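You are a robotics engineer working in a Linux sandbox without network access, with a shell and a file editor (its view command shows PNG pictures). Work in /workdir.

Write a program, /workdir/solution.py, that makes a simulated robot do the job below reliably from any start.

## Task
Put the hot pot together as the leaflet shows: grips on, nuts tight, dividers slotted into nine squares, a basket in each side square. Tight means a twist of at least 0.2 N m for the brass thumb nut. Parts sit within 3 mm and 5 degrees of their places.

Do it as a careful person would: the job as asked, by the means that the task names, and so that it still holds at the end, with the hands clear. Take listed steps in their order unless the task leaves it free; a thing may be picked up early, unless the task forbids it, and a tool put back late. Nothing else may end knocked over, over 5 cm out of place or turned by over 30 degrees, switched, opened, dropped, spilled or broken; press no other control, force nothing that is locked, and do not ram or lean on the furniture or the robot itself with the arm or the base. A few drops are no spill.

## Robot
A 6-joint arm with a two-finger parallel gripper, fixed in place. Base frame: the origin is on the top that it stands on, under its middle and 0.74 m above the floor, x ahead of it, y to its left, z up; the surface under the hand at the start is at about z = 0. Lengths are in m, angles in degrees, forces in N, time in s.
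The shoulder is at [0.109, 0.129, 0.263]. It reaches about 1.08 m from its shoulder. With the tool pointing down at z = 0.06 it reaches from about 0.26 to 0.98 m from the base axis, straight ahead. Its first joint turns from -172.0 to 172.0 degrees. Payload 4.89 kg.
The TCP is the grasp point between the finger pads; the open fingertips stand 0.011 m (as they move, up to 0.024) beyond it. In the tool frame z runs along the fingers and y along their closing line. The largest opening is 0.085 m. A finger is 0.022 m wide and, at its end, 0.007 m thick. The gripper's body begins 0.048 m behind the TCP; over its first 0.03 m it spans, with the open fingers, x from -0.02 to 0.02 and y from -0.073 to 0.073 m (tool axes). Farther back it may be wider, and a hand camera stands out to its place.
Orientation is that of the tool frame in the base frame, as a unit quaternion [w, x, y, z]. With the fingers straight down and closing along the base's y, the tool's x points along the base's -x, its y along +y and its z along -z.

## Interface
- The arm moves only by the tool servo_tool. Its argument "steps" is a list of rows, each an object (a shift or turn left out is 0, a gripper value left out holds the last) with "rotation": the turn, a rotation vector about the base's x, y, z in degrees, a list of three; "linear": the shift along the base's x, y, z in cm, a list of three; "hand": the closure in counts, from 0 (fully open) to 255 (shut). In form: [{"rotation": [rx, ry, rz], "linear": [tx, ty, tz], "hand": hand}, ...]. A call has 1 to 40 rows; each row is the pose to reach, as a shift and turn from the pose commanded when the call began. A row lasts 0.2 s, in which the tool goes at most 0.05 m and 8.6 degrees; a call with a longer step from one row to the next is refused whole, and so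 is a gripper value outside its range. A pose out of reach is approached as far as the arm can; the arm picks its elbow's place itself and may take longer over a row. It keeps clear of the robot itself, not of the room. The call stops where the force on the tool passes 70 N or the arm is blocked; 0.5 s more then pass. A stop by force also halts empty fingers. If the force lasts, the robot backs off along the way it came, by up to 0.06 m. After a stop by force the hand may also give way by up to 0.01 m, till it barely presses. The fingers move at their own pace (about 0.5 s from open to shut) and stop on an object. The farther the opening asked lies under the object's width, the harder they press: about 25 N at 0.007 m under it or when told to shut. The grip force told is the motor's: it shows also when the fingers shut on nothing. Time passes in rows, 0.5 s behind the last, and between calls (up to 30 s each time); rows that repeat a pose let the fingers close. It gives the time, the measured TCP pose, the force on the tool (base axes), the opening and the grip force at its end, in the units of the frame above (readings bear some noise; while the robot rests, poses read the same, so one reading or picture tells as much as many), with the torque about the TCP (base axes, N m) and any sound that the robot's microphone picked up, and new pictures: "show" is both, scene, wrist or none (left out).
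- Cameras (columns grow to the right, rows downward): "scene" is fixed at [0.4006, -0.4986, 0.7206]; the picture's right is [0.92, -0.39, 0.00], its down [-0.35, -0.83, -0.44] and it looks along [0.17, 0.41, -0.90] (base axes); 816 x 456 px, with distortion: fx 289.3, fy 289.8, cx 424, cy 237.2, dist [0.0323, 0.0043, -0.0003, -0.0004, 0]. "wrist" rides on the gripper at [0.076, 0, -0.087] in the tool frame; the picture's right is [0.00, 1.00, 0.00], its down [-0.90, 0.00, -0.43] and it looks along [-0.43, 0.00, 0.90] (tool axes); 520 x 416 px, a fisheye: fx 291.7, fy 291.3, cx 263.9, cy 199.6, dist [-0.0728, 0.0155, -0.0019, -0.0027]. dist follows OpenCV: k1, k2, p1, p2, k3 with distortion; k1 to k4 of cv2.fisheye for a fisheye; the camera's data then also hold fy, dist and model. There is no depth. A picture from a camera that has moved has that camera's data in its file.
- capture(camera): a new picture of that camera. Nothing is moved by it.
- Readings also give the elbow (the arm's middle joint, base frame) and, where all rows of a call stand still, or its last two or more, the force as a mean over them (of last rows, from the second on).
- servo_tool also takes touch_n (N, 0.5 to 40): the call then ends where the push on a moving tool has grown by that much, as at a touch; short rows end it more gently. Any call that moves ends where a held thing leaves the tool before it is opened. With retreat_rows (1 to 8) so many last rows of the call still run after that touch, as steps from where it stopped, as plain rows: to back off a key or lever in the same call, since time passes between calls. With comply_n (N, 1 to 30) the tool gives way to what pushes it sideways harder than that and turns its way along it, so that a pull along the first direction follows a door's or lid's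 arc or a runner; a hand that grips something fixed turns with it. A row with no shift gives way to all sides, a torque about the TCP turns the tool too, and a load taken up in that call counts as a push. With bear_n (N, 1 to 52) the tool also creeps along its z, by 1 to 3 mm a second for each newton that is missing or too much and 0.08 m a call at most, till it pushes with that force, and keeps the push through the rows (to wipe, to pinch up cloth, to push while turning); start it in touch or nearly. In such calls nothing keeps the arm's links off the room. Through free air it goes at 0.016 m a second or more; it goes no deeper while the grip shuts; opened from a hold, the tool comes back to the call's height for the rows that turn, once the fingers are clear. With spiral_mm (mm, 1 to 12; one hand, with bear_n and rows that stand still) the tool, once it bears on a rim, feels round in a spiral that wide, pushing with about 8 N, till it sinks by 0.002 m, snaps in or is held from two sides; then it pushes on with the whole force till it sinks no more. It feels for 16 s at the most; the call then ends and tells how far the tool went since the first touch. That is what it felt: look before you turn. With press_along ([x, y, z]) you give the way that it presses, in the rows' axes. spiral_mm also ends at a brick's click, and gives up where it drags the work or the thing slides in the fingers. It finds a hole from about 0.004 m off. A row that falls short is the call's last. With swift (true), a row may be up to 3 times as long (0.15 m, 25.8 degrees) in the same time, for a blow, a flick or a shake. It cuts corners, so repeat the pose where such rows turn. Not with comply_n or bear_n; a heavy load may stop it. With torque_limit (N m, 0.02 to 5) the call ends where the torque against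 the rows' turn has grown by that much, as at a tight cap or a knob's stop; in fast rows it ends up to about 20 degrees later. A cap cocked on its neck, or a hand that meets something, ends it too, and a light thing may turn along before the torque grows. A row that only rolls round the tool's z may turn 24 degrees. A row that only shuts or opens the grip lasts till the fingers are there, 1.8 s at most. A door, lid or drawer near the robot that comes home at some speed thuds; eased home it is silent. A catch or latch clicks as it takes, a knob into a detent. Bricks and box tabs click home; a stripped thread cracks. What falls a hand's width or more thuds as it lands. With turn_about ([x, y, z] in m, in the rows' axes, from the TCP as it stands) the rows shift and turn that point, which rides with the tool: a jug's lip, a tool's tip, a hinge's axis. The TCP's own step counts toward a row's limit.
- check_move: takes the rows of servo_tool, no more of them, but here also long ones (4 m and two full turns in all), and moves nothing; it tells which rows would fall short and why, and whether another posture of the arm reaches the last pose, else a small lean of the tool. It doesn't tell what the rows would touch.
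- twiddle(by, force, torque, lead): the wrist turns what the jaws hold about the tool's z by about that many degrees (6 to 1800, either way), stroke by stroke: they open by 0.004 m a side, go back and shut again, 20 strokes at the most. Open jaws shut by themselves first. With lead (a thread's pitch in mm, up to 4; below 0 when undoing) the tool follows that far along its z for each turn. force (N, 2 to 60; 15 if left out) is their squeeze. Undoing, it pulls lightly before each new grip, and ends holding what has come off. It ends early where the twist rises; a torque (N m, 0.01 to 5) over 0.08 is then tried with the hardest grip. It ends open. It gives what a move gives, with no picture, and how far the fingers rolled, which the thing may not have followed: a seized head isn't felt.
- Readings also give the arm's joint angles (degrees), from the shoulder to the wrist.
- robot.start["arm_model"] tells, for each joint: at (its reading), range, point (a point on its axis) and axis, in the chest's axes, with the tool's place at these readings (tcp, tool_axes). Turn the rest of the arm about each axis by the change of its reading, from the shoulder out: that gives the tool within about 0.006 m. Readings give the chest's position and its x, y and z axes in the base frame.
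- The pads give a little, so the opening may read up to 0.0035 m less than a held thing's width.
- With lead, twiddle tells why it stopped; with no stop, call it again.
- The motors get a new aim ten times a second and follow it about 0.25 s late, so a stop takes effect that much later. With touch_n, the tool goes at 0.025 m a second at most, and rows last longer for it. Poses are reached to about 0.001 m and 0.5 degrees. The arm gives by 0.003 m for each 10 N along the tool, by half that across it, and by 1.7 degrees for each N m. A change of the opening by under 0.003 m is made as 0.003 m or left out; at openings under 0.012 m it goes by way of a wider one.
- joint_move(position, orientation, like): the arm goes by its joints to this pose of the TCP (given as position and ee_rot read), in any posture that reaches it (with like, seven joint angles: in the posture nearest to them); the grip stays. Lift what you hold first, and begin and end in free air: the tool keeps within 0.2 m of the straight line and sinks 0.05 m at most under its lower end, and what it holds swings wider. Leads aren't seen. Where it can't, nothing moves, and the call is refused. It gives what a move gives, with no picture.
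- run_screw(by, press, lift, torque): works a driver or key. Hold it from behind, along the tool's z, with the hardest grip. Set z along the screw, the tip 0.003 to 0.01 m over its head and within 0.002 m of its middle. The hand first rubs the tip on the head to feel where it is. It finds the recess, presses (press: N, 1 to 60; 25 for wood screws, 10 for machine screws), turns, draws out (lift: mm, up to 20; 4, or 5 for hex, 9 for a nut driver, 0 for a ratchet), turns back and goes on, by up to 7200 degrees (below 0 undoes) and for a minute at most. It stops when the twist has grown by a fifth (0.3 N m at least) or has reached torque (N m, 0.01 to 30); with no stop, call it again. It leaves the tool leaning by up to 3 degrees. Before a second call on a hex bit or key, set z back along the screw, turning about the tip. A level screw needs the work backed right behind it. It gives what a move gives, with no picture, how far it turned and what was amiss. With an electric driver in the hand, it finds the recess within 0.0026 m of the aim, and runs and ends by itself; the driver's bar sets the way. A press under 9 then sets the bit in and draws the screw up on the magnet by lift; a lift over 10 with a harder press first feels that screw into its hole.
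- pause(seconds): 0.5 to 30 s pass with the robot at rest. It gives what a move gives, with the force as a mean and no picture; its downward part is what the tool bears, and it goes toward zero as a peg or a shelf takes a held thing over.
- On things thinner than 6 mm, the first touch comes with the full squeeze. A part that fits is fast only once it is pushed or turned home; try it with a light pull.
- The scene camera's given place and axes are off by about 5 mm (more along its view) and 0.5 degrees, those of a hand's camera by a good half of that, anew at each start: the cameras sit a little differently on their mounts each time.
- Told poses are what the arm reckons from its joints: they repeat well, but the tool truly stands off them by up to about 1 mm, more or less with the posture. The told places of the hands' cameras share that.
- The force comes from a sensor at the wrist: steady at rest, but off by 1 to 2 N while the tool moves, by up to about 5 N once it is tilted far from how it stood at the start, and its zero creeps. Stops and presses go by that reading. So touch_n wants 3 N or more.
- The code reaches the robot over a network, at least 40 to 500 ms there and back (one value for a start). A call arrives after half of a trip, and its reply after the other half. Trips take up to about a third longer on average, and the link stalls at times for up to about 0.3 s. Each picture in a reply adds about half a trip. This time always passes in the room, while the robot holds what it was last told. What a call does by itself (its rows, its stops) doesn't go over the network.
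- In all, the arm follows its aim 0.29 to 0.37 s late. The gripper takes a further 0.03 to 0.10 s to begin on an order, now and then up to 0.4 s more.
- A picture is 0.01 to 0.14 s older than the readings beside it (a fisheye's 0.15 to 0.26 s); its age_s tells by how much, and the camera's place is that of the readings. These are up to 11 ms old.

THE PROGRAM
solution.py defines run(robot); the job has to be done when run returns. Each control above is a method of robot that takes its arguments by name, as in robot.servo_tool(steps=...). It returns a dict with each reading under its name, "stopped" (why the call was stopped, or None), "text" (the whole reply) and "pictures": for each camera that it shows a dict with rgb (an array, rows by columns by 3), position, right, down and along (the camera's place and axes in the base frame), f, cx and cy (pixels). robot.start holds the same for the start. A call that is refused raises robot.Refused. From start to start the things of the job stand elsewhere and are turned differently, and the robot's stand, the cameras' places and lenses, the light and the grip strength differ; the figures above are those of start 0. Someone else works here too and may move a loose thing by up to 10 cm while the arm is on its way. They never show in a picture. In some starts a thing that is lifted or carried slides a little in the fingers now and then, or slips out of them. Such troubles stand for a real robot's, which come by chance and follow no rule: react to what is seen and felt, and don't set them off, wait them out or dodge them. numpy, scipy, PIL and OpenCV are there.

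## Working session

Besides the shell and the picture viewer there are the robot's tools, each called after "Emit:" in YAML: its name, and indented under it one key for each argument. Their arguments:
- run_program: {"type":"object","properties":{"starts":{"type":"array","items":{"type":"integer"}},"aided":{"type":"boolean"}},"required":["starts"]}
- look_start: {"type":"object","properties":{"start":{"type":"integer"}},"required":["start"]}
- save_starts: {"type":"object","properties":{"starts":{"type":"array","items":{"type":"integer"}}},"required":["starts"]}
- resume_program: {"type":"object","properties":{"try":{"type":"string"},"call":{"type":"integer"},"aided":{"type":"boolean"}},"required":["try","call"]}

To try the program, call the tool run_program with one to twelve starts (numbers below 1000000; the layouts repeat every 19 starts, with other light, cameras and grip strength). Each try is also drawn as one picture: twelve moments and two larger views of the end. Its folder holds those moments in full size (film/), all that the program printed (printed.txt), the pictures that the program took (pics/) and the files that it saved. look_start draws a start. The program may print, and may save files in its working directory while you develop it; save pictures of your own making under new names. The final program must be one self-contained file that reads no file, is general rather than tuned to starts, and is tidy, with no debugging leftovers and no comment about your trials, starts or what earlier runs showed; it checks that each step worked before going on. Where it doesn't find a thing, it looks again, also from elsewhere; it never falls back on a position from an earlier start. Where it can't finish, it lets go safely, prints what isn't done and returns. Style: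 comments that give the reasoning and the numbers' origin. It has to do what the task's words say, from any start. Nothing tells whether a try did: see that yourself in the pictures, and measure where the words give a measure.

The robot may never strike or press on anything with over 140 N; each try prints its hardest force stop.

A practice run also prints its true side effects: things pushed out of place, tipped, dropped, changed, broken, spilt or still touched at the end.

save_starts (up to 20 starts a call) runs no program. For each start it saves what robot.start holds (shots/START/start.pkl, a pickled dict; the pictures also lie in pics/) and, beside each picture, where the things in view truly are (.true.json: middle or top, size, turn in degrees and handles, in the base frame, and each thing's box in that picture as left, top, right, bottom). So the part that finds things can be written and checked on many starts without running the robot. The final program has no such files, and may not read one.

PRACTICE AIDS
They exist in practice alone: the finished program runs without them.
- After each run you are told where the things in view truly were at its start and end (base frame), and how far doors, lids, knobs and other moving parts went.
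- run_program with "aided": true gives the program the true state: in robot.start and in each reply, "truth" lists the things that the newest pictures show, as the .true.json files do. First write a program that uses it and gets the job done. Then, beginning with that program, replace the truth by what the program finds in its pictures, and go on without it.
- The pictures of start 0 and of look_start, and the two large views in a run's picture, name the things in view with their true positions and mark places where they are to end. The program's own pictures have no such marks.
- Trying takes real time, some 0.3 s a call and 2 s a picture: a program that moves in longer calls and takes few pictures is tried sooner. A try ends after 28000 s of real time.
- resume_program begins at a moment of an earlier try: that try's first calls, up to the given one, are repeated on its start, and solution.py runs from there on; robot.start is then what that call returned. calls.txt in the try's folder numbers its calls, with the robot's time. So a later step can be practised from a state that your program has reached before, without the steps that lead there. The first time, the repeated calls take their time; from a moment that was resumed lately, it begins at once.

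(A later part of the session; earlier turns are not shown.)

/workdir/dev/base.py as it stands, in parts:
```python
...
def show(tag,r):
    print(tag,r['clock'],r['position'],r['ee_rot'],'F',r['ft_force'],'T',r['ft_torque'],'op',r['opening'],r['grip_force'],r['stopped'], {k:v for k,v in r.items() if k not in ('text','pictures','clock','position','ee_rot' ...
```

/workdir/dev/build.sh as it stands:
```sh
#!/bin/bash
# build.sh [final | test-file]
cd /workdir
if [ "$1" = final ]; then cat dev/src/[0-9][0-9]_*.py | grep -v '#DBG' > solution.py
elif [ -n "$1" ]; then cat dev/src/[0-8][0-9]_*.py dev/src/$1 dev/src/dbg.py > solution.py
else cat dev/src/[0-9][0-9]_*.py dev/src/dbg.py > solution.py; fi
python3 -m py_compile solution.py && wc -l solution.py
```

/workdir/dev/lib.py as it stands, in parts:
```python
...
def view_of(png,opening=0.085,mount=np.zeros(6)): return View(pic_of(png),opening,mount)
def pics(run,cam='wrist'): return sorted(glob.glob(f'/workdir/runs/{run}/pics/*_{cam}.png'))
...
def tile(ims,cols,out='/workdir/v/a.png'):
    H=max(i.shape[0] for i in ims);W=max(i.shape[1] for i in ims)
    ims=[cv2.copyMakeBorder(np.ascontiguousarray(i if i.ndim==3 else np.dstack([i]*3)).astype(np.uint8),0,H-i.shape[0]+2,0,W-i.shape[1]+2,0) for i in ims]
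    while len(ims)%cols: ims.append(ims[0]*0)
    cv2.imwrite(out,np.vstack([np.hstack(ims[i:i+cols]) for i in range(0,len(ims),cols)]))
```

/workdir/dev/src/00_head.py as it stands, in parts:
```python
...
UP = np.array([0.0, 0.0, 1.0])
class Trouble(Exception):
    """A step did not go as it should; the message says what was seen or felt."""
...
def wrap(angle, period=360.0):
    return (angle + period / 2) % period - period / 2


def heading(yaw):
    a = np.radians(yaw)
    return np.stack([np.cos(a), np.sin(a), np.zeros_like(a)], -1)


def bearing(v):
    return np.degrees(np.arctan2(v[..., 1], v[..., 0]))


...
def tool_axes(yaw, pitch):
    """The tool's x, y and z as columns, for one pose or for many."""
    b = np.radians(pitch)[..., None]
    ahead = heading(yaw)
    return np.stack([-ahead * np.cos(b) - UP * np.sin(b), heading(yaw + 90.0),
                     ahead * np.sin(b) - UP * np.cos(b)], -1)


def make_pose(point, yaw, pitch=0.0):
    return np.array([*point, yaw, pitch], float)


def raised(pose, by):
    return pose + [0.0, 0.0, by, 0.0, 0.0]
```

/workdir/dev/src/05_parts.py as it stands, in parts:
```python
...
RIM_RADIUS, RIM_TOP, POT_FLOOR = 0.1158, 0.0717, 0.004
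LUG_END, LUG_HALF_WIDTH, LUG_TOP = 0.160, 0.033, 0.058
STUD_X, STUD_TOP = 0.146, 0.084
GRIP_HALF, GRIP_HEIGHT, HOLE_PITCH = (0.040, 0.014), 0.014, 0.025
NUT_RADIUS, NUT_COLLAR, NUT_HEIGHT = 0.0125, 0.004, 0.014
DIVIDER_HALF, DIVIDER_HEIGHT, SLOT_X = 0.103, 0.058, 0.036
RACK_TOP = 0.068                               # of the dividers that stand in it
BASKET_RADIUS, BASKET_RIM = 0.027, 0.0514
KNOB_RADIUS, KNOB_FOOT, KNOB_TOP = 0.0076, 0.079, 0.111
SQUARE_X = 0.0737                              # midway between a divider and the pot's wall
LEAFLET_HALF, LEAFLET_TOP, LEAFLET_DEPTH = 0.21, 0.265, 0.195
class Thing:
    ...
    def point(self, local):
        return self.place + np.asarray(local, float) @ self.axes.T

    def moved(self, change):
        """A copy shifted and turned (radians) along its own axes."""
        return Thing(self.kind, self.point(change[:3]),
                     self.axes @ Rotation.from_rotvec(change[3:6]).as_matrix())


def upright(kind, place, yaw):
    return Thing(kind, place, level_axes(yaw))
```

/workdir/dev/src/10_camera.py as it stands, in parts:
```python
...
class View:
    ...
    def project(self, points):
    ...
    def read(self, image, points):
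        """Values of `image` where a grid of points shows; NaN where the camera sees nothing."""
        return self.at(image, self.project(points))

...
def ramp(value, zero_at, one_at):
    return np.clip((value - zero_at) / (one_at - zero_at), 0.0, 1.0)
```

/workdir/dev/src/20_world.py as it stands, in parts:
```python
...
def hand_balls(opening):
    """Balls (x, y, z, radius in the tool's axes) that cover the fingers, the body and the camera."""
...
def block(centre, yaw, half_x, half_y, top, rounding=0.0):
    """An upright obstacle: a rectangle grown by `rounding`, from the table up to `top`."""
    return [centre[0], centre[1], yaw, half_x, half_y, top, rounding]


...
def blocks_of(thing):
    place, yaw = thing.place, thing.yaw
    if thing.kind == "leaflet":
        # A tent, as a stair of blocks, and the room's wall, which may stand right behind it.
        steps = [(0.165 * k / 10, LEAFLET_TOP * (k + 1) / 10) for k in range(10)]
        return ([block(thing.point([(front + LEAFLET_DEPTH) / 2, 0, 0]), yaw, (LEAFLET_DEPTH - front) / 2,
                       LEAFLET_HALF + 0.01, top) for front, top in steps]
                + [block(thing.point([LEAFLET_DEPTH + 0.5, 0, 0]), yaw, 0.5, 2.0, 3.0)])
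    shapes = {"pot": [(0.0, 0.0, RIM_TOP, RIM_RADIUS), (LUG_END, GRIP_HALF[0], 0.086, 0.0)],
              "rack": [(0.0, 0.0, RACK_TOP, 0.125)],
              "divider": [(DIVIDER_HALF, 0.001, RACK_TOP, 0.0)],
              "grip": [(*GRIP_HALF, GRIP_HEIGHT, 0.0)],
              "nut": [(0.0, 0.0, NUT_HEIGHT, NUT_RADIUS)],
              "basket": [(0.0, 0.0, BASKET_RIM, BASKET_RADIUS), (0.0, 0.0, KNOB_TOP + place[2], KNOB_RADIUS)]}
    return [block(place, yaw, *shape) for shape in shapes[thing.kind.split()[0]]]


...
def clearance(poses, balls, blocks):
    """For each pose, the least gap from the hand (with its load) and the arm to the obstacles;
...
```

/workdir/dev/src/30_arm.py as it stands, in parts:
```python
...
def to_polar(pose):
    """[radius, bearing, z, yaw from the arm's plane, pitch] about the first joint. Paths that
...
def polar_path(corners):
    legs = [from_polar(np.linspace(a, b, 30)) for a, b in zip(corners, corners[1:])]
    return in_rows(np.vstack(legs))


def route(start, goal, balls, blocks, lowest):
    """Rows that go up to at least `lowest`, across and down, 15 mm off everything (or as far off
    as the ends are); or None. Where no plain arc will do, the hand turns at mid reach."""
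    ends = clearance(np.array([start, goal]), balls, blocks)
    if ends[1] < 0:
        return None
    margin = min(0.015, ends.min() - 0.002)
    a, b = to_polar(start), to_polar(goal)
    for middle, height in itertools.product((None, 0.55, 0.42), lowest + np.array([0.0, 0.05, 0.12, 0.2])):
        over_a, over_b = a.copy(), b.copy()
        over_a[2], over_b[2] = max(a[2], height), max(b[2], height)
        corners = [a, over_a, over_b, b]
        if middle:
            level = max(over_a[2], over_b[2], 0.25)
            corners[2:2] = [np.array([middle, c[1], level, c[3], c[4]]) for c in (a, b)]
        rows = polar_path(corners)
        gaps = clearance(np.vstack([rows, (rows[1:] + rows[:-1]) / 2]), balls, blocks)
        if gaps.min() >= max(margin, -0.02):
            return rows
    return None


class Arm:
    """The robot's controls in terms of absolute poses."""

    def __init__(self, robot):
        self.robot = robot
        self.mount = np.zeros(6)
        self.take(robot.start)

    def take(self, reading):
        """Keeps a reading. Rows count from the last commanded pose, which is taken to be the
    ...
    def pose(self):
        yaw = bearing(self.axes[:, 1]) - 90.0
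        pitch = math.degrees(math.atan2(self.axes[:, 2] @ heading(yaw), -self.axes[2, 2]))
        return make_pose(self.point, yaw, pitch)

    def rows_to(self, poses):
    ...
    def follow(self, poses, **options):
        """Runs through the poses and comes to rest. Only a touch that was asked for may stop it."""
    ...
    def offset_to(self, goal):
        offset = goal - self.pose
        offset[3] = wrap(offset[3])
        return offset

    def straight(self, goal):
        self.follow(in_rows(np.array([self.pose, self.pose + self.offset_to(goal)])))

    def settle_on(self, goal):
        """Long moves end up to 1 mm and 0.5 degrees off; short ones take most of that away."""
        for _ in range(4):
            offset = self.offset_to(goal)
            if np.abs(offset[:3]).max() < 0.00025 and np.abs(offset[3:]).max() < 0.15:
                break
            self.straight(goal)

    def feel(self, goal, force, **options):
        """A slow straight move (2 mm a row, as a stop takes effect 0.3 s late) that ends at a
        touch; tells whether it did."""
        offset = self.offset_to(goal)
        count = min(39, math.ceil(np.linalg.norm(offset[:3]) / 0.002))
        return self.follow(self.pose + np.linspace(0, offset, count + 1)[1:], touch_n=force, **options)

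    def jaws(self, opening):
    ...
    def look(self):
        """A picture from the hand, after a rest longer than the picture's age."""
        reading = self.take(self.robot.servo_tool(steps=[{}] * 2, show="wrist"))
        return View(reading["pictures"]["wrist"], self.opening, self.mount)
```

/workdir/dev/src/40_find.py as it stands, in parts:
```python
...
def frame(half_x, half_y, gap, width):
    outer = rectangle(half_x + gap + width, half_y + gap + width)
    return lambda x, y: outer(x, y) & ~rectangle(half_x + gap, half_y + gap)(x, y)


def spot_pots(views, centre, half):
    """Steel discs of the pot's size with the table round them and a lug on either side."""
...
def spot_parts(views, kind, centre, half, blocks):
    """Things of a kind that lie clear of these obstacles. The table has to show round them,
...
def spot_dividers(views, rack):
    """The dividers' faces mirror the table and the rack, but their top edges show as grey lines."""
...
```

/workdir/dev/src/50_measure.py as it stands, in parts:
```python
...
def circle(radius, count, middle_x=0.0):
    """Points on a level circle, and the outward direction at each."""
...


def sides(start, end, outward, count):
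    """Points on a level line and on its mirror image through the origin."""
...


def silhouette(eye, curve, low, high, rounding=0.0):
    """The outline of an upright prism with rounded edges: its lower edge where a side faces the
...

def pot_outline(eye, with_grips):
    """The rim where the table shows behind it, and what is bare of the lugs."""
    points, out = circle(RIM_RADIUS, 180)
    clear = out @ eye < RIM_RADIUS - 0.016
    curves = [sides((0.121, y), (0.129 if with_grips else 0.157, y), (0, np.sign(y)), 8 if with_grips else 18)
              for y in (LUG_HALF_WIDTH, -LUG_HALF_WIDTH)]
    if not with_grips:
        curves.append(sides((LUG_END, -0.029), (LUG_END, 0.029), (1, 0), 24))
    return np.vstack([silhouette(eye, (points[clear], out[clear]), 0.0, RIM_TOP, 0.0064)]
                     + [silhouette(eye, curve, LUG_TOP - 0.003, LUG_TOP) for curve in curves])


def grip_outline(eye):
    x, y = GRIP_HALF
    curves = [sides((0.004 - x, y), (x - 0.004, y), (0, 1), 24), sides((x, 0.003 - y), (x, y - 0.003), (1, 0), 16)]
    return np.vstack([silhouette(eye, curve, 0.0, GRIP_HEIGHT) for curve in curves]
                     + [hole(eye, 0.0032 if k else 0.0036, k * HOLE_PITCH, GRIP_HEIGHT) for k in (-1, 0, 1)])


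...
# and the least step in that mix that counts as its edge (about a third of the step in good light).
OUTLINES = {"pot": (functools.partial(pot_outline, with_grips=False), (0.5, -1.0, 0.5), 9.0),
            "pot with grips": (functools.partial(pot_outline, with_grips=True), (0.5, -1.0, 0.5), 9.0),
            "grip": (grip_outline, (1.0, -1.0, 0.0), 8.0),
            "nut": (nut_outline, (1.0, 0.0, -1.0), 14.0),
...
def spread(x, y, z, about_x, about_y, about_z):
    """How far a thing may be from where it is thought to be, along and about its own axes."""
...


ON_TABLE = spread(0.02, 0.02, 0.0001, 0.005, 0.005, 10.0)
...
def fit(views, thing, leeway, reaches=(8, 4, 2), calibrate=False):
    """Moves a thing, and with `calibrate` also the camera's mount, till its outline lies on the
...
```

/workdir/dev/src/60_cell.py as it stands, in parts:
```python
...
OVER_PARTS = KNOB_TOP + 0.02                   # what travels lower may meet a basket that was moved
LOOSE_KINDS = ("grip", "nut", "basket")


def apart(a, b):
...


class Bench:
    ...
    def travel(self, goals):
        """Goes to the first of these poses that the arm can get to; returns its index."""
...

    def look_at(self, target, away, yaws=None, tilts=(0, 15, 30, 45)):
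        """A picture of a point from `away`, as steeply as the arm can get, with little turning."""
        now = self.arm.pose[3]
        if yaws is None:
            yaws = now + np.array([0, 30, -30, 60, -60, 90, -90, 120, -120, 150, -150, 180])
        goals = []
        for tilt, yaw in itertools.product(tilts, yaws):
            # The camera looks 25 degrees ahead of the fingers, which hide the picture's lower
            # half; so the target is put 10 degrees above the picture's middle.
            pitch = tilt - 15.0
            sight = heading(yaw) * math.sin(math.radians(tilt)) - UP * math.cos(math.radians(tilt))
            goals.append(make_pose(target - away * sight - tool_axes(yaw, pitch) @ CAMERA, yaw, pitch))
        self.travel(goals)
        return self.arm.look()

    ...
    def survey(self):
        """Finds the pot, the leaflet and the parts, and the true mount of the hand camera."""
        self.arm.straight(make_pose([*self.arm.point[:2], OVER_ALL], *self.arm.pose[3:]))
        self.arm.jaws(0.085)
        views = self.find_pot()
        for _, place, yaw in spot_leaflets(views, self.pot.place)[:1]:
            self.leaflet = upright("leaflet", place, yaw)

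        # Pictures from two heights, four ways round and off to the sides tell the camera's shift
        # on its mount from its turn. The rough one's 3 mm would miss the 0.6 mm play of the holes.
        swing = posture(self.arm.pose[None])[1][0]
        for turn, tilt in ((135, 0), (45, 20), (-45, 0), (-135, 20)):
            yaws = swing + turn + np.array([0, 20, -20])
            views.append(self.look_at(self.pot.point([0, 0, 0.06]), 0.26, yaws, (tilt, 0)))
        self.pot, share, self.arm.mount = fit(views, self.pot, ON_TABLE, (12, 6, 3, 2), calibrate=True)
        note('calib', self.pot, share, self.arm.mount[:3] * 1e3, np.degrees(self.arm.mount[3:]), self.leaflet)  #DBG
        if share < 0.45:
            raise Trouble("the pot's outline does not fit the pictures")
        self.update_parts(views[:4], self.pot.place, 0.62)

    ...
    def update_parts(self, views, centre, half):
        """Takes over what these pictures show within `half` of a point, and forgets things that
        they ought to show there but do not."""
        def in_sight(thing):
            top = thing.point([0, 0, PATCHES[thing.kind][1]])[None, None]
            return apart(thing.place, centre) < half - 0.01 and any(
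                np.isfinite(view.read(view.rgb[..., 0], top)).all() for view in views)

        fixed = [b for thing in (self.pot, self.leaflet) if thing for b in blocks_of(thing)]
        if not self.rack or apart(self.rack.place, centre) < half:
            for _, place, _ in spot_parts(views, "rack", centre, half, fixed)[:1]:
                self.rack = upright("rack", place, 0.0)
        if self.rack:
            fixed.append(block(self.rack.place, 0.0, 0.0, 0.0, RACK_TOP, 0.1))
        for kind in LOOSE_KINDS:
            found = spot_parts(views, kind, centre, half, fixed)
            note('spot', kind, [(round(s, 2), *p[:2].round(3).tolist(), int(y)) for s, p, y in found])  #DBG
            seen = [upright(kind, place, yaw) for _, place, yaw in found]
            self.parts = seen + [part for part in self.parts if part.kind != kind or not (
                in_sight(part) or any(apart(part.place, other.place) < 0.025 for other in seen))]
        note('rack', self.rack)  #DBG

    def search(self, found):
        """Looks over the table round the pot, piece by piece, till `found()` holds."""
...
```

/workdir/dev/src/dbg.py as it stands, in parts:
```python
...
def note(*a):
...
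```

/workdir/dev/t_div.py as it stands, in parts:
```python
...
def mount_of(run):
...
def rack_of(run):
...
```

View /workdir/v/a.png

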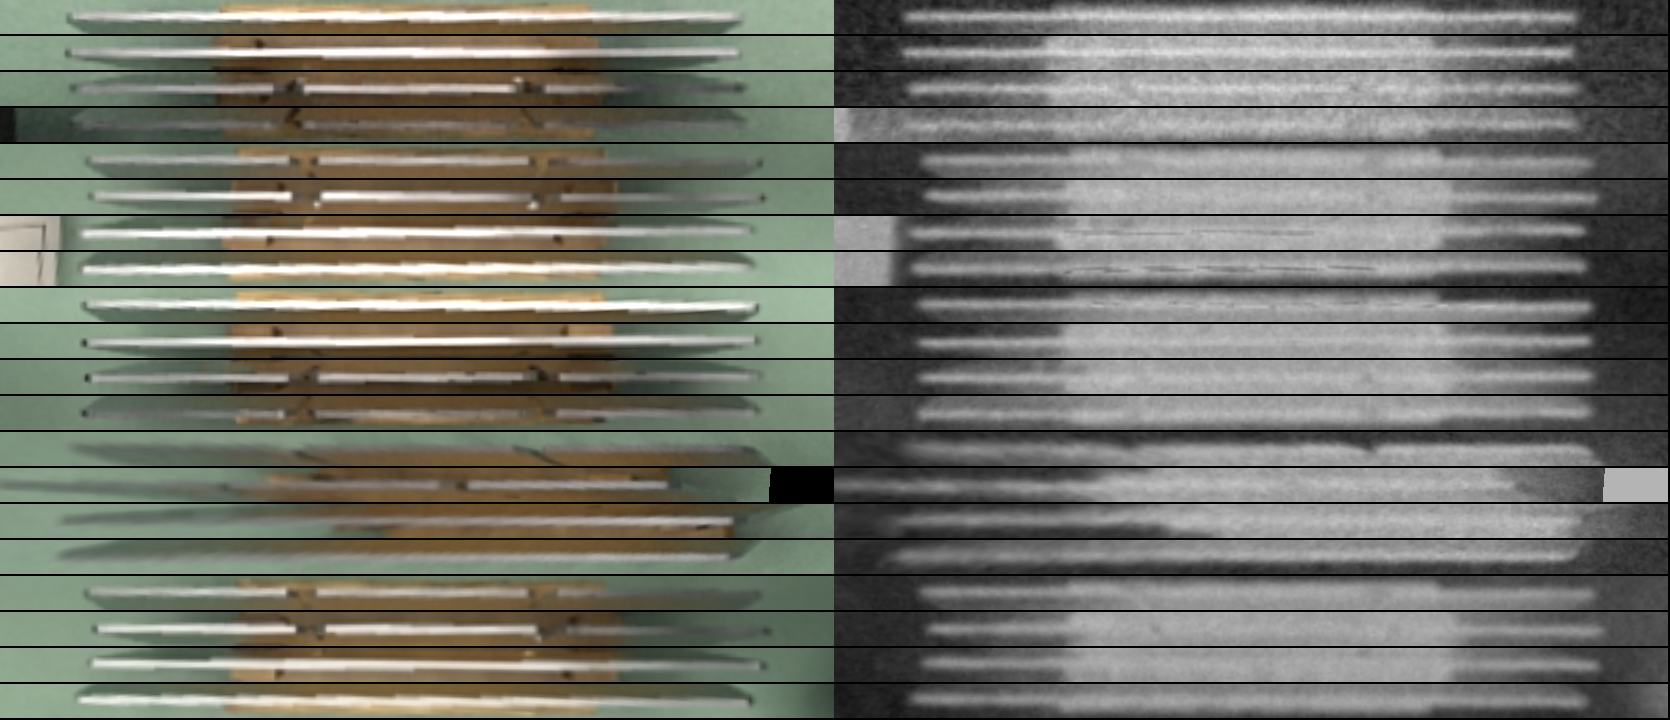

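```bash
cd /workdir; python3 - <<'E'
import re
def sub(f,a,b):
    s=open(f).read(); assert s.count(a)==1,(f,a,s.count(a)); open(f,'w').write(s.replace(a,b))
W='dev/src/20_world.py'
sub(W,'''        # A tent, as a stair of blocks, and the room's wall, which may stand right behind it.
''','''        # A tent, as a stair of blocks, and the room's wall, which may stand right behind it.
        # The wall is a wide curve here, since the leaflet may stand a few degrees askew to it.
''')
sub(W,'''[block(thing.point([LEAFLET_DEPTH + 0.5, 0, 0]), yaw, 0.5, 2.0, 3.0)])''','''[block(thing.point([LEAFLET_DEPTH + 2.0, 0, 0]), yaw, 0.0, 0.0, 3.0, 2.0)])''')
sub(W,'''    shapes = {"pot": [(0.0, 0.0, RIM_TOP, RIM_RADIUS), (LUG_END, GRIP_HALF[0], 0.086, 0.0)],
              "rack"''','''    if thing.kind.startswith("pot"):
        return [block(place, yaw, 0.0, 0.0, RIM_TOP, RIM_RADIUS)] + [
            block(thing.point([x, 0, 0]), yaw, *GRIP_HALF[::-1], NUT_TOP) for x in (STUD_X, -STUD_X)]
    shapes = {"rack"''')
sub(W,'shapes[thing.kind.split()[0]]','shapes[thing.kind]')
sub('dev/src/05_parts.py','NUT_RADIUS, NUT_COLLAR, NUT_HEIGHT = 0.0125, 0.004, 0.014\n','NUT_RADIUS, NUT_COLLAR, NUT_HEIGHT = 0.0125, 0.004, 0.014\nNUT_TOP = LUG_TOP + GRIP_HEIGHT + NUT_HEIGHT   # once it is tight\n')
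A='dev/src/30_arm.py'
s=open(A).read()
i=s.index('def route('); j=s.index('class Arm')
s=s[:i]+'''def route(start, goal, balls, blocks, lowest):
    """Rows that go up to at least `lowest`, across and down, 15 mm off everything (or as far off
    as the ends are); or None. Where no plain arc will do, the arm swings before or after it
    changes its reach, or swings and turns the hand at mid reach."""
    ends = clearance(np.array([start, goal]), balls, blocks)
    if ends[1] < 0:
        return None
    margin = max(min(0.015, ends.min() - 0.002), -0.02)
    a, b = to_polar(start), to_polar(goal)
    half = (a + b) / 2
    detours = ([], [(a[0], half)], [(b[0], half)], [(0.55, a), (0.55, b)], [(0.42, a), (0.42, b)],
               [(a[0], (a + half) / 2), (0.55, half), (0.55, b)])
    for detour, height in itertools.product(detours, lowest + np.array([0.0, 0.05, 0.12, 0.2])):
        over_a, over_b = a.copy(), b.copy()
        over_a[2], over_b[2] = max(a[2], height), max(b[2], height)
        level = max(over_a[2], over_b[2])
        rows = polar_path([a, over_a, *([radius, c[1], level, c[3], c[4]] for radius, c in detour), over_b, b])
        if clearance(np.vstack([rows, (rows[1:] + rows[:-1]) / 2]), balls, blocks).min() >= margin:
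            return rows
    return None


'''+s[j:]
open(A,'w').write(s)
M='dev/src/50_measure.py'
s=open(M).read()
i=s.index('def pot_outline('); j=s.index('def grip_outline')
s=s[:i]+'''def pot_outline(eye, grips):
    """The rim where the table shows behind it, and what is bare of the lugs. The first grip
    goes on the lug at +x."""
    points, out = circle(RIM_RADIUS, 180)
    clear = out @ eye < RIM_RADIUS - 0.016
    curves = [sides((0.121, y), (0.157, y), (0, np.sign(y)), 28) for y in (LUG_HALF_WIDTH, -LUG_HALF_WIDTH)]
    curves.append(sides((LUG_END, -0.029), (LUG_END, 0.029), (1, 0), 24))
    lugs = np.vstack([silhouette(eye, curve, LUG_TOP - 0.003, LUG_TOP) for curve in curves])
    x = lugs[:, 0, 0]
    bare = (np.abs(x) < STUD_X - GRIP_HALF[1] - 0.002) | (grips == 0) | ((grips == 1) & (x < 0))
    return np.vstack([silhouette(eye, (points[clear], out[clear]), 0.0, RIM_TOP, 0.0064), lugs[bare]])


'''+s[j:]
s=s.replace('''OUTLINES = {"pot": (functools.partial(pot_outline, with_grips=False), (0.5, -1.0, 0.5), 9.0),
            "pot with grips": (functools.partial(pot_outline, with_grips=True), (0.5, -1.0, 0.5), 9.0),
''','''NOT_GREEN = (0.5, -1.0, 0.5)
POT_KINDS = ("pot", "pot with one grip", "pot with two grips")
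OUTLINES = {**{kind: (functools.partial(pot_outline, grips=grips), NOT_GREEN, 9.0)
               for grips, kind in enumerate(POT_KINDS)},
''')
s=s.rstrip('\n')+'''


def top_edge(view, divider, along):
    """Colours across a divider's top edge, 5 mm to either side, at these places along it. The
    band lies at the foot of the 3 mm chamfers, where the divider has its full length."""
    x, y = np.meshgrid(along, np.arange(-0.005, 0.0051, 0.0005))
    points = divider.point(np.stack([x, y, np.full_like(x, DIVIDER_HEIGHT - 0.003)], -1))
    return np.stack([view.read(view.rgb[..., channel], points) for channel in range(3)], -1)


def divider_shift(view, divider, ends=(1, -1)):
    """How far along itself a divider stands from where it is thought to be, by the given ends of
    its top edge, and how plainly (0 to 1) they show. The edge differs from both its sides."""
    shifts = np.arange(-0.024, 0.0241, 0.00025)
    step = np.repeat([1.0, -1.0], 16) / 16             # 4 mm of edge, then 4 mm without
    score = 0.0
    for end in ends:
        band = top_edge(view, divider, end * DIVIDER_HALF + shifts)
        band = np.stack([band.mean(-1), 3.0 * band @ NOT_GREEN], -1)
        contrast = np.minimum(*[np.linalg.norm(band[7:14] - side, axis=-1) for side in (band[:7], band[14:])])
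        shows = ramp(np.nan_to_num(contrast).max(0), 15.0, 40.0)
        score = score + np.correlate(shows, end * step, "valid") / len(ends)
    best = score.argmax()
    return shifts[best + 15] + 0.000125, score[best]


def slot_depth(view, divider):
    """How much less blue the top edge is at the slots' places than beside them, as a share: an
    open slot shows the wooden rack."""
    def blue(places):
        along = np.add.outer(places, [-0.001, 0.0, 0.001]).ravel()
        return np.nan_to_num(top_edge(view, divider, along)[6:15, :, 2]).max(0).mean()

    return np.mean([1.0 - blue([x]) / max(1.0, blue([x - 0.009, x + 0.009])) for x in (SLOT_X, -SLOT_X)])


'''
open(M,'w').write(s)
E
cat > /tmp/t.py <<'E'
exec(open('/workdir/dev/t_div.py').read().split("if __name__")[0])
for s in (39,42,50,54,56):
    run=f'012_start{s}'
    for png in pics(run)[-2:]:
        v=view_of(png,0.085,mount_of(run))
        ds=spot_dividers([v],rack_of(run)); y=ds[0][2]
        ds.sort(key=lambda d:d[1]@heading(y+90))
        out=[]
        for sc,p,yaw in ds:
            t=upright('divider',p+(RACK_TOP-DIVIDER_HEIGHT)*UP,yaw)
            sh,q=divider_shift(v,t); t=t.moved(np.r_[sh,0,0,0,0,0])
            a,b=divider_shift(v,t,(1,)),divider_shift(v,t,(-1,))
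            out.append(f"{t.place@heading(y)*1e3:.1f} q{q:.2f} e{a[0]*1e3:.1f},{b[0]*1e3:.1f} n{slot_depth(v,t):.2f}")
        print(s,' | '.join(out))
E
python3 /tmp/t.py
```

```text
39 260.6 q0.84 e0.1,0.4 n0.01 | 260.3 q0.62 e-1.1,0.9 n-0.01 | 260.9 q0.68 e-0.1,1.6 n0.64 | 260.8 q0.56 e-0.1,1.9 n0.39
39 260.9 q0.92 e-0.4,-0.1 n-0.01 | 260.8 q0.87 e-1.1,0.1 n-0.04 | 260.4 q0.86 e-0.6,0.4 n0.70 | 260.3 q0.42 e-1.4,2.4 n0.42
42 -401.3 q0.80 e-0.1,0.1 n0.64 | -401.1 q0.90 e0.4,-0.1 n0.63 | -400.6 q0.89 e-0.4,0.4 n-0.00 | -400.3 q0.92 e0.1,-0.1 n0.00
42 -400.8 q0.78 e-0.1,0.1 n0.47 | -400.6 q0.90 e-0.1,-0.1 n0.61 | -401.1 q0.84 e-0.4,0.4 n0.02 | -400.3 q0.92 e-0.1,-0.1 n0.01
50 354.2 q0.95 e0.1,-0.1 n-0.01 | 354.6 q0.93 e-0.4,0.1 n0.02 | 354.4 q0.95 e0.1,-0.1 n0.64 | 354.5 q0.87 e0.4,-0.4 n0.67
50 354.0 q0.94 e0.4,-0.1 n-0.02 | 354.1 q0.92 e0.4,-0.4 n0.06 | 353.9 q0.84 e-1.4,0.1 n0.67 | 354.3 q0.88 e0.1,-0.1 n0.50
54 -253.7 q0.73 e-0.1,1.6 n0.64 | -253.2 q0.82 e-0.6,0.4 n0.65 | -253.2 q0.84 e-0.4,0.9 n0.02 | -253.7 q0.91 e-0.4,0.4 n-0.03
54 -257.0 q0.27 e-6.1,1.4 n-0.05 | -212.7 q0.05 e-20.1,7.1 n-0.01 | -257.5 q0.85 e-0.6,0.6 n0.00 | -257.7 q0.76 e-0.1,0.9 n0.00
56 -346.0 q0.78 e-0.1,1.4 n0.62 | -346.4 q0.89 e0.1,-0.4 n0.56 | -346.2 q0.86 e0.1,-0.4 n-0.02 | -346.6 q0.93 e0.1,0.1 n0.01
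56 -346.4 q0.68 e-0.4,0.4 n0.53 | -346.7 q0.78 e0.1,-0.1 n0.64 | -346.4 q0.83 e-0.1,0.9 n-0.06 | -346.3 q0.91 e-0.1,0.1 n-0.01
```

```bash
cd /workdir; cat > dev/src/70_take.py <<'E'
# ---------------------------------------------------------------------------------- taking things

# Where each kind is pinched: the height on it, and how far that point lies beyond the TCP. On
# flat things this leaves the fingertips 3 to 4 mm over the table.
PINCH = {"grip": (0.010, 0.018), "nut": (0.011, 0.018), "basket": (0.094, 0.011), "divider": (0.046, 0.012)}
HOVER = 0.07                                   # from here the open jaws frame a thing in the picture

# A held thing can shift and pivot between the pads (along its x and z, about its y), no more.
IN_JAWS = spread(0.005, 0.0004, 0.003, 0.3, 5.0, 0.7)


class Grasp:
    def __init__(self, thing, turn, pitch, width, opening, cost):
        height, depth = PINCH[thing.kind]
        if height < 0.02:
            height += 0.009 * abs(math.sin(math.radians(pitch)))     # a leaning pad's corner dips
        yaw = thing.yaw + turn
        self.pose = make_pose(thing.point([0, 0, height]) - depth * tool_axes(yaw, pitch)[:, 2], yaw, pitch)
        self.turn, self.pitch, self.width, self.opening, self.cost = turn, pitch, width, opening, cost
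        self.thing = thing
        self.posed = upright(thing.kind, thing.place, yaw) if thing.kind in ROUND_KINDS else thing

    def on(self, thing):
        return Grasp(thing, self.turn, self.pitch, self.width, self.opening, self.cost)


def grasps(thing):
    """Ways to take a thing. Leaning gains reach and gets round neighbours; it costs more towards
    the camera's side, where the camera comes low and sees the thing at a slant."""
    leans = {0: 0.0, -15: 1.0, -30: 2.0, 15: 2.0, -45: 3.5, 30: 4.0}
    if thing.kind == "divider":
        leans = {-20: 0.0, -30: 1.0}           # so that the camera sees its near end
        jaws = [(0, 0.002, 0.016, 0.0)]
    elif thing.kind == "grip":
        jaws = [(0, 2 * GRIP_HALF[1], 0.046, 0.0), (90, 2 * GRIP_HALF[0], 0.085, 3.0)]
    else:
        width = 2 * (NUT_RADIUS if thing.kind == "nut" else KNOB_RADIUS)
        jaws = [(turn, width, 0.042, 0.0) for turn in range(0, 180, 15)]
    return [Grasp(thing, turn + flip, pitch, width, opening, cost + leans[pitch])
            for turn, width, opening, cost in jaws for flip in (0, 180) for pitch in leans]


def in_tool(thing, point, axes):
    return Thing(thing.kind, (thing.place - point) @ axes, axes.T @ thing.axes)


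def tool_pose(held, seat):
    """The tool pose that brings a held thing onto its seat."""
    yaw, pitch = yaw_and_pitch(seat.axes @ held.axes.T)
    return make_pose(seat.place - tool_axes(yaw, pitch) @ held.place, yaw, pitch)


class Picker(Bench):
    """Takes things from the table and keeps track of how they lie in the jaws."""

    def turning(self, poses):
        """How far the wrist has to turn to each pose, in half turns."""
        now = to_polar(self.arm.pose)[3]
        return np.array([abs(to_polar(pose)[3] - now) for pose in poses]) / 180.0

    def seat_costs(self, held, opening, seats):
        """For each of these seats, how awkward it is to bring a thing held like this there."""
        poses = np.array([tool_pose(held, seat) for seat in seats])
        balls = hand_balls(opening)
        body = balls[balls[:, 2] < -0.03]
        gaps = np.min([clearance(poses, body, self.blocks()), clearance(poses, balls, self.blocks(but=[self.pot])),
                       clearance(raised(poses, 0.09), balls, self.blocks())], axis=0)
        return np.where(gaps > 0.001, 100.0 * np.maximum(0.0, 0.02 - gaps) + self.turning(poses), np.inf)

    def best_grasp(self, things, seats, blocks_for):
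        """The easiest grasp on any of these things with which it can also be put in place."""
        options = []
        for thing in things:
            blocks = blocks_for(thing)
            for opening, group in itertools.groupby(grasps(thing), lambda grasp: grasp.opening):
                group = list(group)
                poses = np.array([grasp.pose for grasp in group])
                gaps = np.min([clearance(raised(poses, lift), hand_balls(opening), blocks)
                               for lift in (0.0, HOVER / 2, HOVER, 0.11)], axis=0)
                costs = 250.0 * np.maximum(0.0, 0.015 - gaps) + self.turning(poses)
                options += [(grasp.cost + cost, grasp) for grasp, cost, gap in zip(group, costs, gaps) if gap > 0.002]
        for _, grasp in sorted(options, key=lambda option: option[0]):
            held = in_tool(grasp.posed, grasp.pose[:3], tool_axes(*grasp.pose[3:]))
            if not seats or np.isfinite(self.seat_costs(held, grasp.width + 0.012, seats)).any():
                return grasp
        return None

    def close_on(self, grasp):
        """Comes down from the hover pose, shuts the jaws and checks what they hold by its width."""
        self.arm.straight(raised(grasp.pose, HOVER - 0.01))
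        if self.arm.feel(grasp.pose, 8.0, pace=0.005):
            self.arm.straight(raised(self.arm.pose, HOVER))
            raise Trouble(f"the hand met something on its way down to the {grasp.thing.kind}")
        self.arm.settle_on(grasp.pose)
        self.width = self.arm.jaws(0.0)
        note('grasp', grasp.thing, grasp.turn, grasp.pitch, self.width, self.arm.pose)  #DBG
        if not -min(0.004, grasp.width / 2) < self.width - grasp.width < 0.003:
            self.arm.jaws(grasp.opening)
            self.arm.straight(raised(grasp.pose, HOVER))
            raise Trouble(f"the jaws shut to {self.width * 1000:.1f} mm, which is no {grasp.thing.kind}")
        # The pads bring the thing into their middle and into line with them.
        held = in_tool(grasp.posed, self.arm.point, self.arm.axes)
        planned = in_tool(grasp.posed, grasp.pose[:3], tool_axes(*grasp.pose[3:]))
        self.held = Thing(held.kind, held.place * [1, 0, 1], planned.axes)

    def fetch_part(self, kind, seats):
        """Picks up a grip, a nut or a basket. Since things may be moved at any time, it is looked
        at from above with its neighbours, and once more between the open jaws."""
        def of_kind():
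            return [part for part in self.parts if part.kind == kind]

        def choose():
            return self.best_grasp(of_kind(), seats, lambda part: self.blocks(but=[part]))

        looked = None
        for _ in range(8):
            self.search(of_kind)
            grasp = choose()
            spot = (grasp.thing if grasp else of_kind()[0]).place
            if looked is None or apart(spot, looked) > 0.03:
                yaws = grasp and grasp.pose[3] + TURNS
                self.update_parts([self.look_at(spot, 0.33, yaws)], spot, 0.2)
                looked = spot
                continue
            if not grasp:
                raise Trouble(f"no {kind} lies where the hand can take it")
            self.arm.jaws(grasp.opening)
            self.travel([raised(grasp.pose, HOVER)])
            seen, share, _ = fit([self.arm.look()], grasp.posed, ON_TABLE, (14, 6, 3))
            note('hover', seen, share, (seen.place - grasp.thing.place) * 1e3)  #DBG
            if share < 0.4 or apart(seen.place, spot) > 0.01:
                looked = None
                continue
            self.close_on(grasp.on(upright(kind, seen.place * [1, 1, 0], grasp.thing.yaw if kind in ROUND_KINDS else seen.yaw)))
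            self.parts.remove(grasp.thing)
            self.see_load(self.arm.look(), spread(0.003, 0.0004, 0.0002, 0.2, 0.3, 0.7))
            self.arm.straight(raised(self.arm.pose, 0.11))
            return
        raise Trouble(f"no {kind} was seen plainly enough to take it")

    def find_dividers(self):
        """The dividers in the rack, each with whether its slots are up."""
        for _ in range(4):
            self.search(lambda: self.rack)
            aim = self.rack
            self.arm.jaws(0.085)
            view = self.look_at(aim.place + RACK_TOP * UP, 0.26, aim.yaw + np.array([0, 180, 90, -90, 45, -45, 135, -135]),
                                easiest_first=True)
            self.update_parts([view], aim.place, 0.2)
            if not self.rack:
                continue
            dividers = []
            for _, place, yaw in spot_dividers([view], self.rack.place):
                divider = upright("divider", place + (RACK_TOP - DIVIDER_HEIGHT) * UP, yaw)
                shift, plain = divider_shift(view, divider)
                divider = divider.moved(np.array([shift, 0, 0, 0, 0, 0]))
                note('divider', divider, plain, slot_depth(view, divider))  #DBG
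                if plain > 0.3:
                    dividers.append((divider, slot_depth(view, divider) > 0.2))    # about 0.5 or 0
            if dividers:
                self.rack = upright("rack", self.rack.place, dividers[0][0].yaw)
                if apart(self.rack.place, aim.place) < 0.03 and abs(wrap(self.rack.yaw - aim.yaw, 90.0)) < 20:
                    return dividers
        raise Trouble("no dividers were seen in the rack")

    def take_divider(self, grasp):
        """Tells whether the divider was still in its place."""
        self.arm.jaws(grasp.opening)
        self.travel([raised(grasp.pose, HOVER)])
        shift, plain = divider_shift(self.arm.look(), grasp.thing, ends=(near_end(grasp.thing, self.arm.axes),))
        note('hover', shift * 1e3, plain)  #DBG
        if plain < 0.3 or abs(shift) > 0.004:
            return False
        self.close_on(grasp)
        return True

    def fetch_divider(self, slots_up, seats):
        for _ in range(4):
            dividers = self.find_dividers()
            wanted = [divider for divider, up in dividers if up == slots_up]
            if not wanted:
                raise Trouble(f"the rack holds no divider with its slots {'up' if slots_up else 'down'}")

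            def blocks_for(divider):
                return self.blocks(but=[self.rack]) + [
                    b for other, _ in dividers if other is not divider for b in blocks_of(other)]

            grasp = self.best_grasp(wanted, seats, blocks_for)
            if not grasp:
                raise Trouble("the dividers stand out of reach")
            if self.take_divider(grasp):
                self.arm.straight(raised(self.arm.pose, 0.11))
                return
        raise Trouble("the dividers did not stay where they were seen")

    def load(self):
        """The held thing in the base frame."""
        return Thing(self.held.kind, self.arm.point + self.arm.axes @ self.held.place, self.arm.axes @ self.held.axes)

    def see_load(self, view, leeway=IN_JAWS, least=0.0):
        """Measures how the thing lies in the jaws. A change of under `least` pixels is noise."""
        load = self.load()
        if load.kind == "divider":
            shift, plain = divider_shift(view, load, ends=(near_end(load, self.arm.axes),))
            note('load', shift * 1e3, plain)  #DBG
            return
        if abs(self.held.axes[1, 0]) > 0.7:                # held by its ends
            leeway = leeway[[1, 0, 2, 4, 3, 5]]
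        seen, share, _ = fit([view], load, leeway, (14, 6, 3, 2))
        marks = OUTLINES[load.kind][0]((view.place - load.place) @ load.axes)[:, 0]
        change = np.abs(view.project(seen.point(marks)) - view.project(load.point(marks))).max()
        note('load', in_tool(seen, load.place, load.axes), share, change)  #DBG
        if share > 0.3 and change > least:
            self.held = in_tool(seen, self.arm.point, self.arm.axes)


def near_end(divider, axes):
    """The sign of the divider's end that lies on the camera's side of the tool."""
    return int(np.sign(divider.axes[:, 0] @ axes[:, 0]))


E
cat > dev/src/80_put.py <<'E'
# ---------------------------------------------------------------------------------- fitting

NUT_REST = 0.0775                              # the nut slides this low on the stud before it bites
LEAD_IN = {"grip": STUD_TOP + 0.008, "nut": STUD_TOP + 0.008, "divider": RIM_TOP + 0.010, "basket": RIM_TOP + 0.010}


class Seat:
    """A part's place in the pot's own axes, and the turns in which it fits there."""

    def __init__(self, kind, place, turns):
        self.kind, self.place, self.turns = kind, place, turns

    def on(self, pot):
        return [upright(self.kind, pot.point(self.place), pot.yaw + turn) for turn in self.turns]


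class Fitter(Picker):
    """Puts held things in their places on the pot."""

    def see_pot(self, view):
        """Follows the pot, which slides when it is worked on; tells whether this picture fits it."""
        pot, share, _ = fit([view], self.pot, ON_TABLE)
        note('pot', pot, share, (pot.place - self.pot.place) * 1e3)  #DBG
        if share < 0.5:
            return False
        self.pot = upright(pot.kind, pot.place * [1, 1, 0], pot.yaw)
        return True

    def look_into_pot(self, yaw, pitch=0.0):
        """Measures the pot from above its middle. With the hand turned as it will be at work,
        the arm's and the camera's errors are the same both times, and drop out."""
        away = 0.31 if self.held and self.held.kind == "basket" else 0.26
        for _ in range(3):
            view = self.look_at(self.pot.point([0, 0, 0.06]), away, yaw + TURNS, (pitch + 15.0, 15.0))
            aim = self.pot.place
            if self.see_pot(view) and apart(self.pot.place, aim) < 0.02:
                return view
            for score, place, turn in spot_pots([view], aim, 0.15)[:1]:
                self.pot = upright(self.pot.kind, place, self.pot.yaw + wrap(turn - self.pot.yaw, 180.0))
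                self.pot = fit([view], self.pot, ON_TABLE, (14, 6, 3))[0]
        raise Trouble("the pot is not where it was")

    def lower(self, goal):
        """Feels the held thing down to its seat, and round for it if it stands on an edge."""
        self.arm.feel(raised(goal, -0.004), 6.0)
        note('lowered', (self.arm.pose - goal)[:3] * 1e3, self.arm.reading['ft_force'])  #DBG
        if self.arm.point[2] - goal[2] > 0.002:
            self.arm.take(self.robot.servo_tool(steps=[{}] * 5, bear_n=10.0, spiral_mm=2.5, press_along=[0, 0, -1]))
            note('spiral', (self.arm.pose - goal)[:3] * 1e3, self.arm.reading['text'])  #DBG
            self.arm.feel(make_pose([*self.arm.point[:2], goal[2] - 0.004], *self.arm.pose[3:]), 6.0)
            note('lowered', (self.arm.pose - goal)[:3] * 1e3, self.arm.reading['ft_force'])  #DBG
        return self.arm.point[2] - goal[2] < 0.002

    def put(self, seat):
        """Brings the held thing onto its seat, and still holds it."""
        for _ in range(3):
            costs = self.seat_costs(self.held, self.width + 0.012, seat.on(self.pot))
            choice = costs.argmin()
            if costs[choice] == np.inf:
                raise Trouble(f"the hand cannot get to the {seat.kind}'s place")

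            def goal():
                return tool_pose(self.held, seat.on(self.pot)[choice])

            self.see_load(self.look_into_pot(*goal()[3:]), least=1.5)
            lift = LEAD_IN[seat.kind] - seat.place[2]
            self.travel([raised(goal(), lift)])
            self.see_load(self.arm.look(), least=1.5)
            self.arm.settle_on(raised(goal(), lift))
            if self.lower(goal()):
                return
            self.arm.straight(raised(self.arm.pose, goal()[2] + lift - self.arm.point[2]))
        raise Trouble(f"the {seat.kind} does not go into its place")

    def let_go(self, lift=0.08):
        """Opens just far enough to come free, and backs away upward."""
        self.arm.jaws(min(0.085, max(self.width + 0.010, 0.014)))
        self.held = None
        self.arm.straight(raised(self.arm.pose, lift))

    def tighten(self, seat):
        """Turns the nut that sits on this stud down to 0.3 N m, half as much again as is asked."""
        for _ in range(6):
            reading = self.arm.take(self.robot.twiddle(by=720, force=15, torque=0.3, lead=1.0))
            note('twiddle', self.arm.pose, reading['text'][:300])  #DBG
            if "torque" in (reading["stopped"] or ""):
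                self.held = None
                self.arm.straight(raised(self.arm.pose, 0.08))
                return
        raise Trouble("the nut does not come tight")


E
cat > dev/src/90_job.py <<'E'
# ---------------------------------------------------------------------------------- the job

ANY_TURN = range(0, 360, 15)


class Job(Fitter):
    def mount_grip(self, side):
        seat = Seat("grip", [side * STUD_X, 0.0, LUG_TOP], (90, -90))
        if not self.held:
            self.fetch_part("grip", seat.on(self.pot))
        self.put(seat)
        self.let_go()
        self.pot.kind = POT_KINDS[POT_KINDS.index(self.pot.kind) + 1]

    def screw_nut(self, side):
        seat = Seat("nut", [side * STUD_X, 0.0, NUT_REST], ANY_TURN)
        if not self.held:
            self.fetch_part("nut", seat.on(self.pot))
        self.put(seat)
        if abs(self.arm.pose[4]) > 3.0:
            yaw = self.arm.pose[3]
            self.let_go(0.04)
            grasp = Grasp(upright("nut", seat.on(self.pot)[0].place, yaw), 0, 0, 2 * NUT_RADIUS, 0.036, 0.0)
            self.travel([raised(grasp.pose, HOVER)])
            self.close_on(grasp)
        self.tighten(seat)

    def slot_divider(self, slots_up, side):
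        seat = (Seat("divider", [0.0, side * SLOT_X, POT_FLOOR], (0, 180)) if slots_up
                else Seat("divider", [side * SLOT_X, 0.0, POT_FLOOR], (90, -90)))
        if not self.held:
            self.fetch_divider(slots_up, seat.on(self.pot))
        self.put(seat)
        self.let_go()

    def set_basket(self, turn):
        seat = Seat("basket", SQUARE_X * heading(turn) + POT_FLOOR * UP, ANY_TURN)
        if not self.held:
            self.fetch_part("basket", seat.on(self.pot))
        self.put(seat)
        self.let_go()
        self.in_pot.append(seat.on(self.pot)[0])


def run(robot):
    job = Job(robot)
    steps = [("the survey", job.survey)]
    steps += [("a grip", functools.partial(job.mount_grip, side)) for side in (1, -1)]
    steps += [("a nut", functools.partial(job.screw_nut, side)) for side in (1, -1)]
    steps += [("a divider", functools.partial(job.slot_divider, up, side)) for up in (True, False) for side in (1, -1)]
    steps += [("a basket", functools.partial(job.set_basket, turn)) for turn in (0.0, 90.0, 180.0, 270.0)]
    for name, step in steps:
        note('==', name)  #DBG
        try:
            step()
        except Trouble as trouble:
            print(f"{name}: {trouble}")
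            job.arm.look()
            return
    job.look_into_pot(job.arm.pose[3])
E
python3 - <<'E'
def sub(f,a,b):
    s=open(f).read(); assert s.count(a)==1,(f,a,s.count(a)); open(f,'w').write(s.replace(a,b))
sub('dev/src/00_head.py','''def make_pose(''','''def yaw_and_pitch(axes):
    yaw = bearing(axes[:, 1]) - 90.0
    return yaw, math.degrees(math.atan2(axes[:, 2] @ heading(yaw), -axes[2, 2]))


def make_pose(''')
A='dev/src/30_arm.py'
sub(A,'''        yaw = bearing(self.axes[:, 1]) - 90.0
        pitch = math.degrees(math.atan2(self.axes[:, 2] @ heading(yaw), -self.axes[2, 2]))
        return make_pose(self.point, yaw, pitch)
''','''        return make_pose(self.point, *yaw_and_pitch(self.axes))
''')
sub(A,'''    def feel(self, goal, force, **options):
        """A slow straight move (2 mm a row, as a stop takes effect 0.3 s late) that ends at a
        touch; tells whether it did."""
        offset = self.offset_to(goal)
        count = min(39, math.ceil(np.linalg.norm(offset[:3]) / 0.002))
        return self.follow(self.pose + np.linspace(0, offset, count + 1)[1:], touch_n=force, **options)
''','''    def feel(self, goal, force, pace=0.002):
        """A slow straight move (`pace` a row, as a stop takes effect 0.3 s late) that ends at a
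        touch; tells whether it did."""
        offset = self.offset_to(goal)
        count = min(39, math.ceil(np.linalg.norm(offset[:3]) / pace + 0.1))
        return self.follow(self.pose + np.linspace(0, offset, count + 1)[1:], touch_n=force)
''')
C='dev/src/60_cell.py'
sub(C,'''LOOSE_KINDS = ("grip", "nut", "basket")
''','''LOOSE_KINDS, ROUND_KINDS = ("grip", "nut", "basket"), ("nut", "basket")
TURNS = np.array([0, 20, -20, 45, -45, 90, -90, 135, -135, 180])    # to try, the smallest first
''')
sub(C,'''    def look_at(self, target, away, yaws=None, tilts=(0, 15, 30, 45)):
        """A picture of a point from `away`, as steeply as the arm can get, with little turning."""
        now = self.arm.pose[3]
        if yaws is None:
            yaws = now + np.array([0, 30, -30, 60, -60, 90, -90, 120, -120, 150, -150, 180])
''','''    def look_at(self, target, away, yaws=None, tilts=(0, 15, 30, 45), easiest_first=False):
        """A picture of a point from `away`, with the first of these tilts and yaws that the arm
        can get to."""
        now = self.arm.pose[3]
        if yaws is None:
            yaws = now + TURNS
        elif easiest_first:
            yaws = sorted(yaws, key=lambda yaw: abs(wrap(yaw - now)))
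''')
sub(C,'''            yaws = swing + turn + np.array([0, 20, -20])
            views.append(self.look_at(self.pot.point([0, 0, 0.06]), 0.26, yaws, (tilt, 0)))''','''            views.append(self.look_at(self.pot.point([0, 0, 0.06]), 0.26, swing + turn + TURNS, (tilt, 10)))''')
sub(C,'''        if not self.rack or apart(self.rack.place, centre) < half:
            for _, place, _ in spot_parts(views, "rack", centre, half, fixed)[:1]:
                self.rack = upright("rack", place, 0.0)
''','''        if not self.rack or apart(self.rack.place, centre) < half:
            for _, place, _ in spot_parts(views, "rack", centre, half, fixed)[:1]:
                self.rack = upright("rack", place, self.rack.yaw if self.rack else 0.0)
''')
sub('dev/src/70_take.py','aim.yaw + np.array([0, 180, 90, -90, 45, -45, 135, -135])','aim.yaw + np.array([0, 180, 90, -90])')
sub('dev/src/70_take.py','yaws = grasp and grasp.pose[3] + TURNS','yaws = grasp.pose[3] + TURNS if grasp else None')
E
dev/build.sh
```

```text
1307 solution.py
```

Emit:
run_program:
  starts: [3]
  aided: true

```text
start 3: the program ran to its end; ended at 76 s after 33 calls; force stops 0; side effects: none; picture: runs/013_start3/film.png
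truly, at the start (base frame, m): hot pot middle [0.303, -0.489, 0.042], turned -93.0 degrees; divider middle [0.279, -0.131, 0.039], turned -3.0 degrees; divider middle [0.277, -0.171, 0.039], turned -3.0 degrees; divider middle [0.275, -0.211, 0.039], turned -3.0 degrees; divider middle [0.273, -0.251, 0.039], turned -3.0 degrees; dipping basket middle [0.47, -0.878, 0.055], turned -160.0 degrees; dipping basket middle [0.059, -0.72, 0.055], turned 114.0 degrees; dipping basket middle [0.402, -0.712, 0.055], turned 48.0 degrees; dipping basket middle [0.224, -0.769, 0.055], turned 94.0 degrees; wooden grip middle [0.12, -0.596, 0.007], turned 59.0 degrees; wooden grip middle [0.338, -0.981, 0.007], turned -143.0 degrees; brass thumb nut middle [0.178, -0.879, 0.007], turned 33.0 degrees; brass thumb nut middle [0.358, -0.872, 0.007], turned 176.0 degrees; leaflet middle [0.583, -0.55, 0.133], turned -83.0 degrees
truly, at the end (base frame, m): hot pot middle [0.303, -0.489, 0.042], turned -93.0 degrees; divider middle [0.279, -0.131, 0.039], turned -3.0 degrees; divider middle [0.277, -0.171, 0.039], turned -3.0 degrees; divider middle [0.275, -0.211, 0.039], turned -3.0 degrees; divider middle [0.273, -0.251, 0.039], turned -3.0 degrees; dipping basket middle [0.47, -0.878, 0.055], turned -160.0 degrees; dipping basket middle [0.059, -0.72, 0.055], turned 114.0 degrees; dipping basket middle [0.402, -0.712, 0.055], turned 48.0 degrees; dipping basket middle [0.224, -0.769, 0.055], turned 94.0 degrees; wooden grip middle [0.107, -0.514, 0.007], turned 55.0 degrees; wooden grip middle [0.338, -0.981, 0.007], turned -143.0 degrees; brass thumb nut middle [0.178, -0.879, 0.007], turned 33.0 degrees; brass thumb nut middle [0.358, -0.872, 0.007], turned 176.0 degrees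; divider rack middle [0.276, -0.191, 0.014], turned -93.0 degrees
a grip: the jaws shut to 0.0 mm, which is no grip
```

```bash
cd /workdir; cat runs/013_start3/log.txt; python3 - <<'E'
exec(open('/workdir/dev/lib.py').read())
P=pics('013_start3'); print(P[-4:])
tile([cv2.imread(p) for p in P[-3:]],3)
E
cat runs/013_start3/calls.txt | tail -12
```

```text
[0 0] == the survey
[12 28.1] pot 0.6897 0.6311
[20 48.7] calib pot[303.7,-490.1,0.0 yaw 87.54 tilt -0.0,-0.0] 0.7324 [-1.83 -2.87 -2.75] [-0.2354  0.3009 -0.2792] leaflet[490.0,-565.0,0.0 yaw 6.00 tilt 0.0,0.0]
[20 48.7] spot grip ((0.99 0.122 -0.598 150) (0.96 0.342 -0.978 126))
[20 48.7] spot nut ((0.98 0.182 -0.88 0) (0.52 0.36 -0.87 0))
[20 48.7] spot basket ((0.95 0.404 -0.71 0) (0.9 0.474 -0.878 0) (0.89 0.226 -0.772 0) (0.88 0.062 -0.722 0))
[20 48.7] rack rack[279.7,-166.1,0.0 yaw 0.00 tilt 0.0,0.0]
[20 48.7] == a grip
[22 56.3] spot grip ((0.95 0.12 -0.596 150))
[22 56.3] spot nut ()
[22 56.3] spot basket ((0.96 0.226 -0.768 0))
[22 56.3] rack rack[279.7,-166.1,0.0 yaw 0.00 tilt 0.0,0.0]
[25 62.3] hover grip[120.3,-596.8,-0.1 yaw -211.20 tilt -0.0,0.0] 0.9062 [ 0.6352 -0.6649 -0.0582]
[30 71.4] grasp grip[120.3,-596.8,-0.0 yaw -211.20 tilt 0.0,0.0] 0 0 0 [   0.12   -0.6     0.03 -211.1    -0.06]
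[33 75.8] cpu 7.078
['/workdir/runs/013_start3/pics/027_wrist.png', '/workdir/runs/013_start3/pics/031_wrist.png', '/workdir/runs/013_start3/pics/035_wrist.png', '/workdir/runs/013_start3/pics/045_wrist.png']
22 56.3 s servo_tool
23 58.2 s servo_tool
24 61.3 s servo_tool
25 62.3 s servo_tool
26 63.8 s servo_tool
27 67.1 s servo_tool
28 68.5 s servo_tool
29 70.0 s servo_tool
30 71.4 s servo_tool
31 73.1 s servo_tool
32 74.7 s servo_tool
33 75.8 s servo_tool
```

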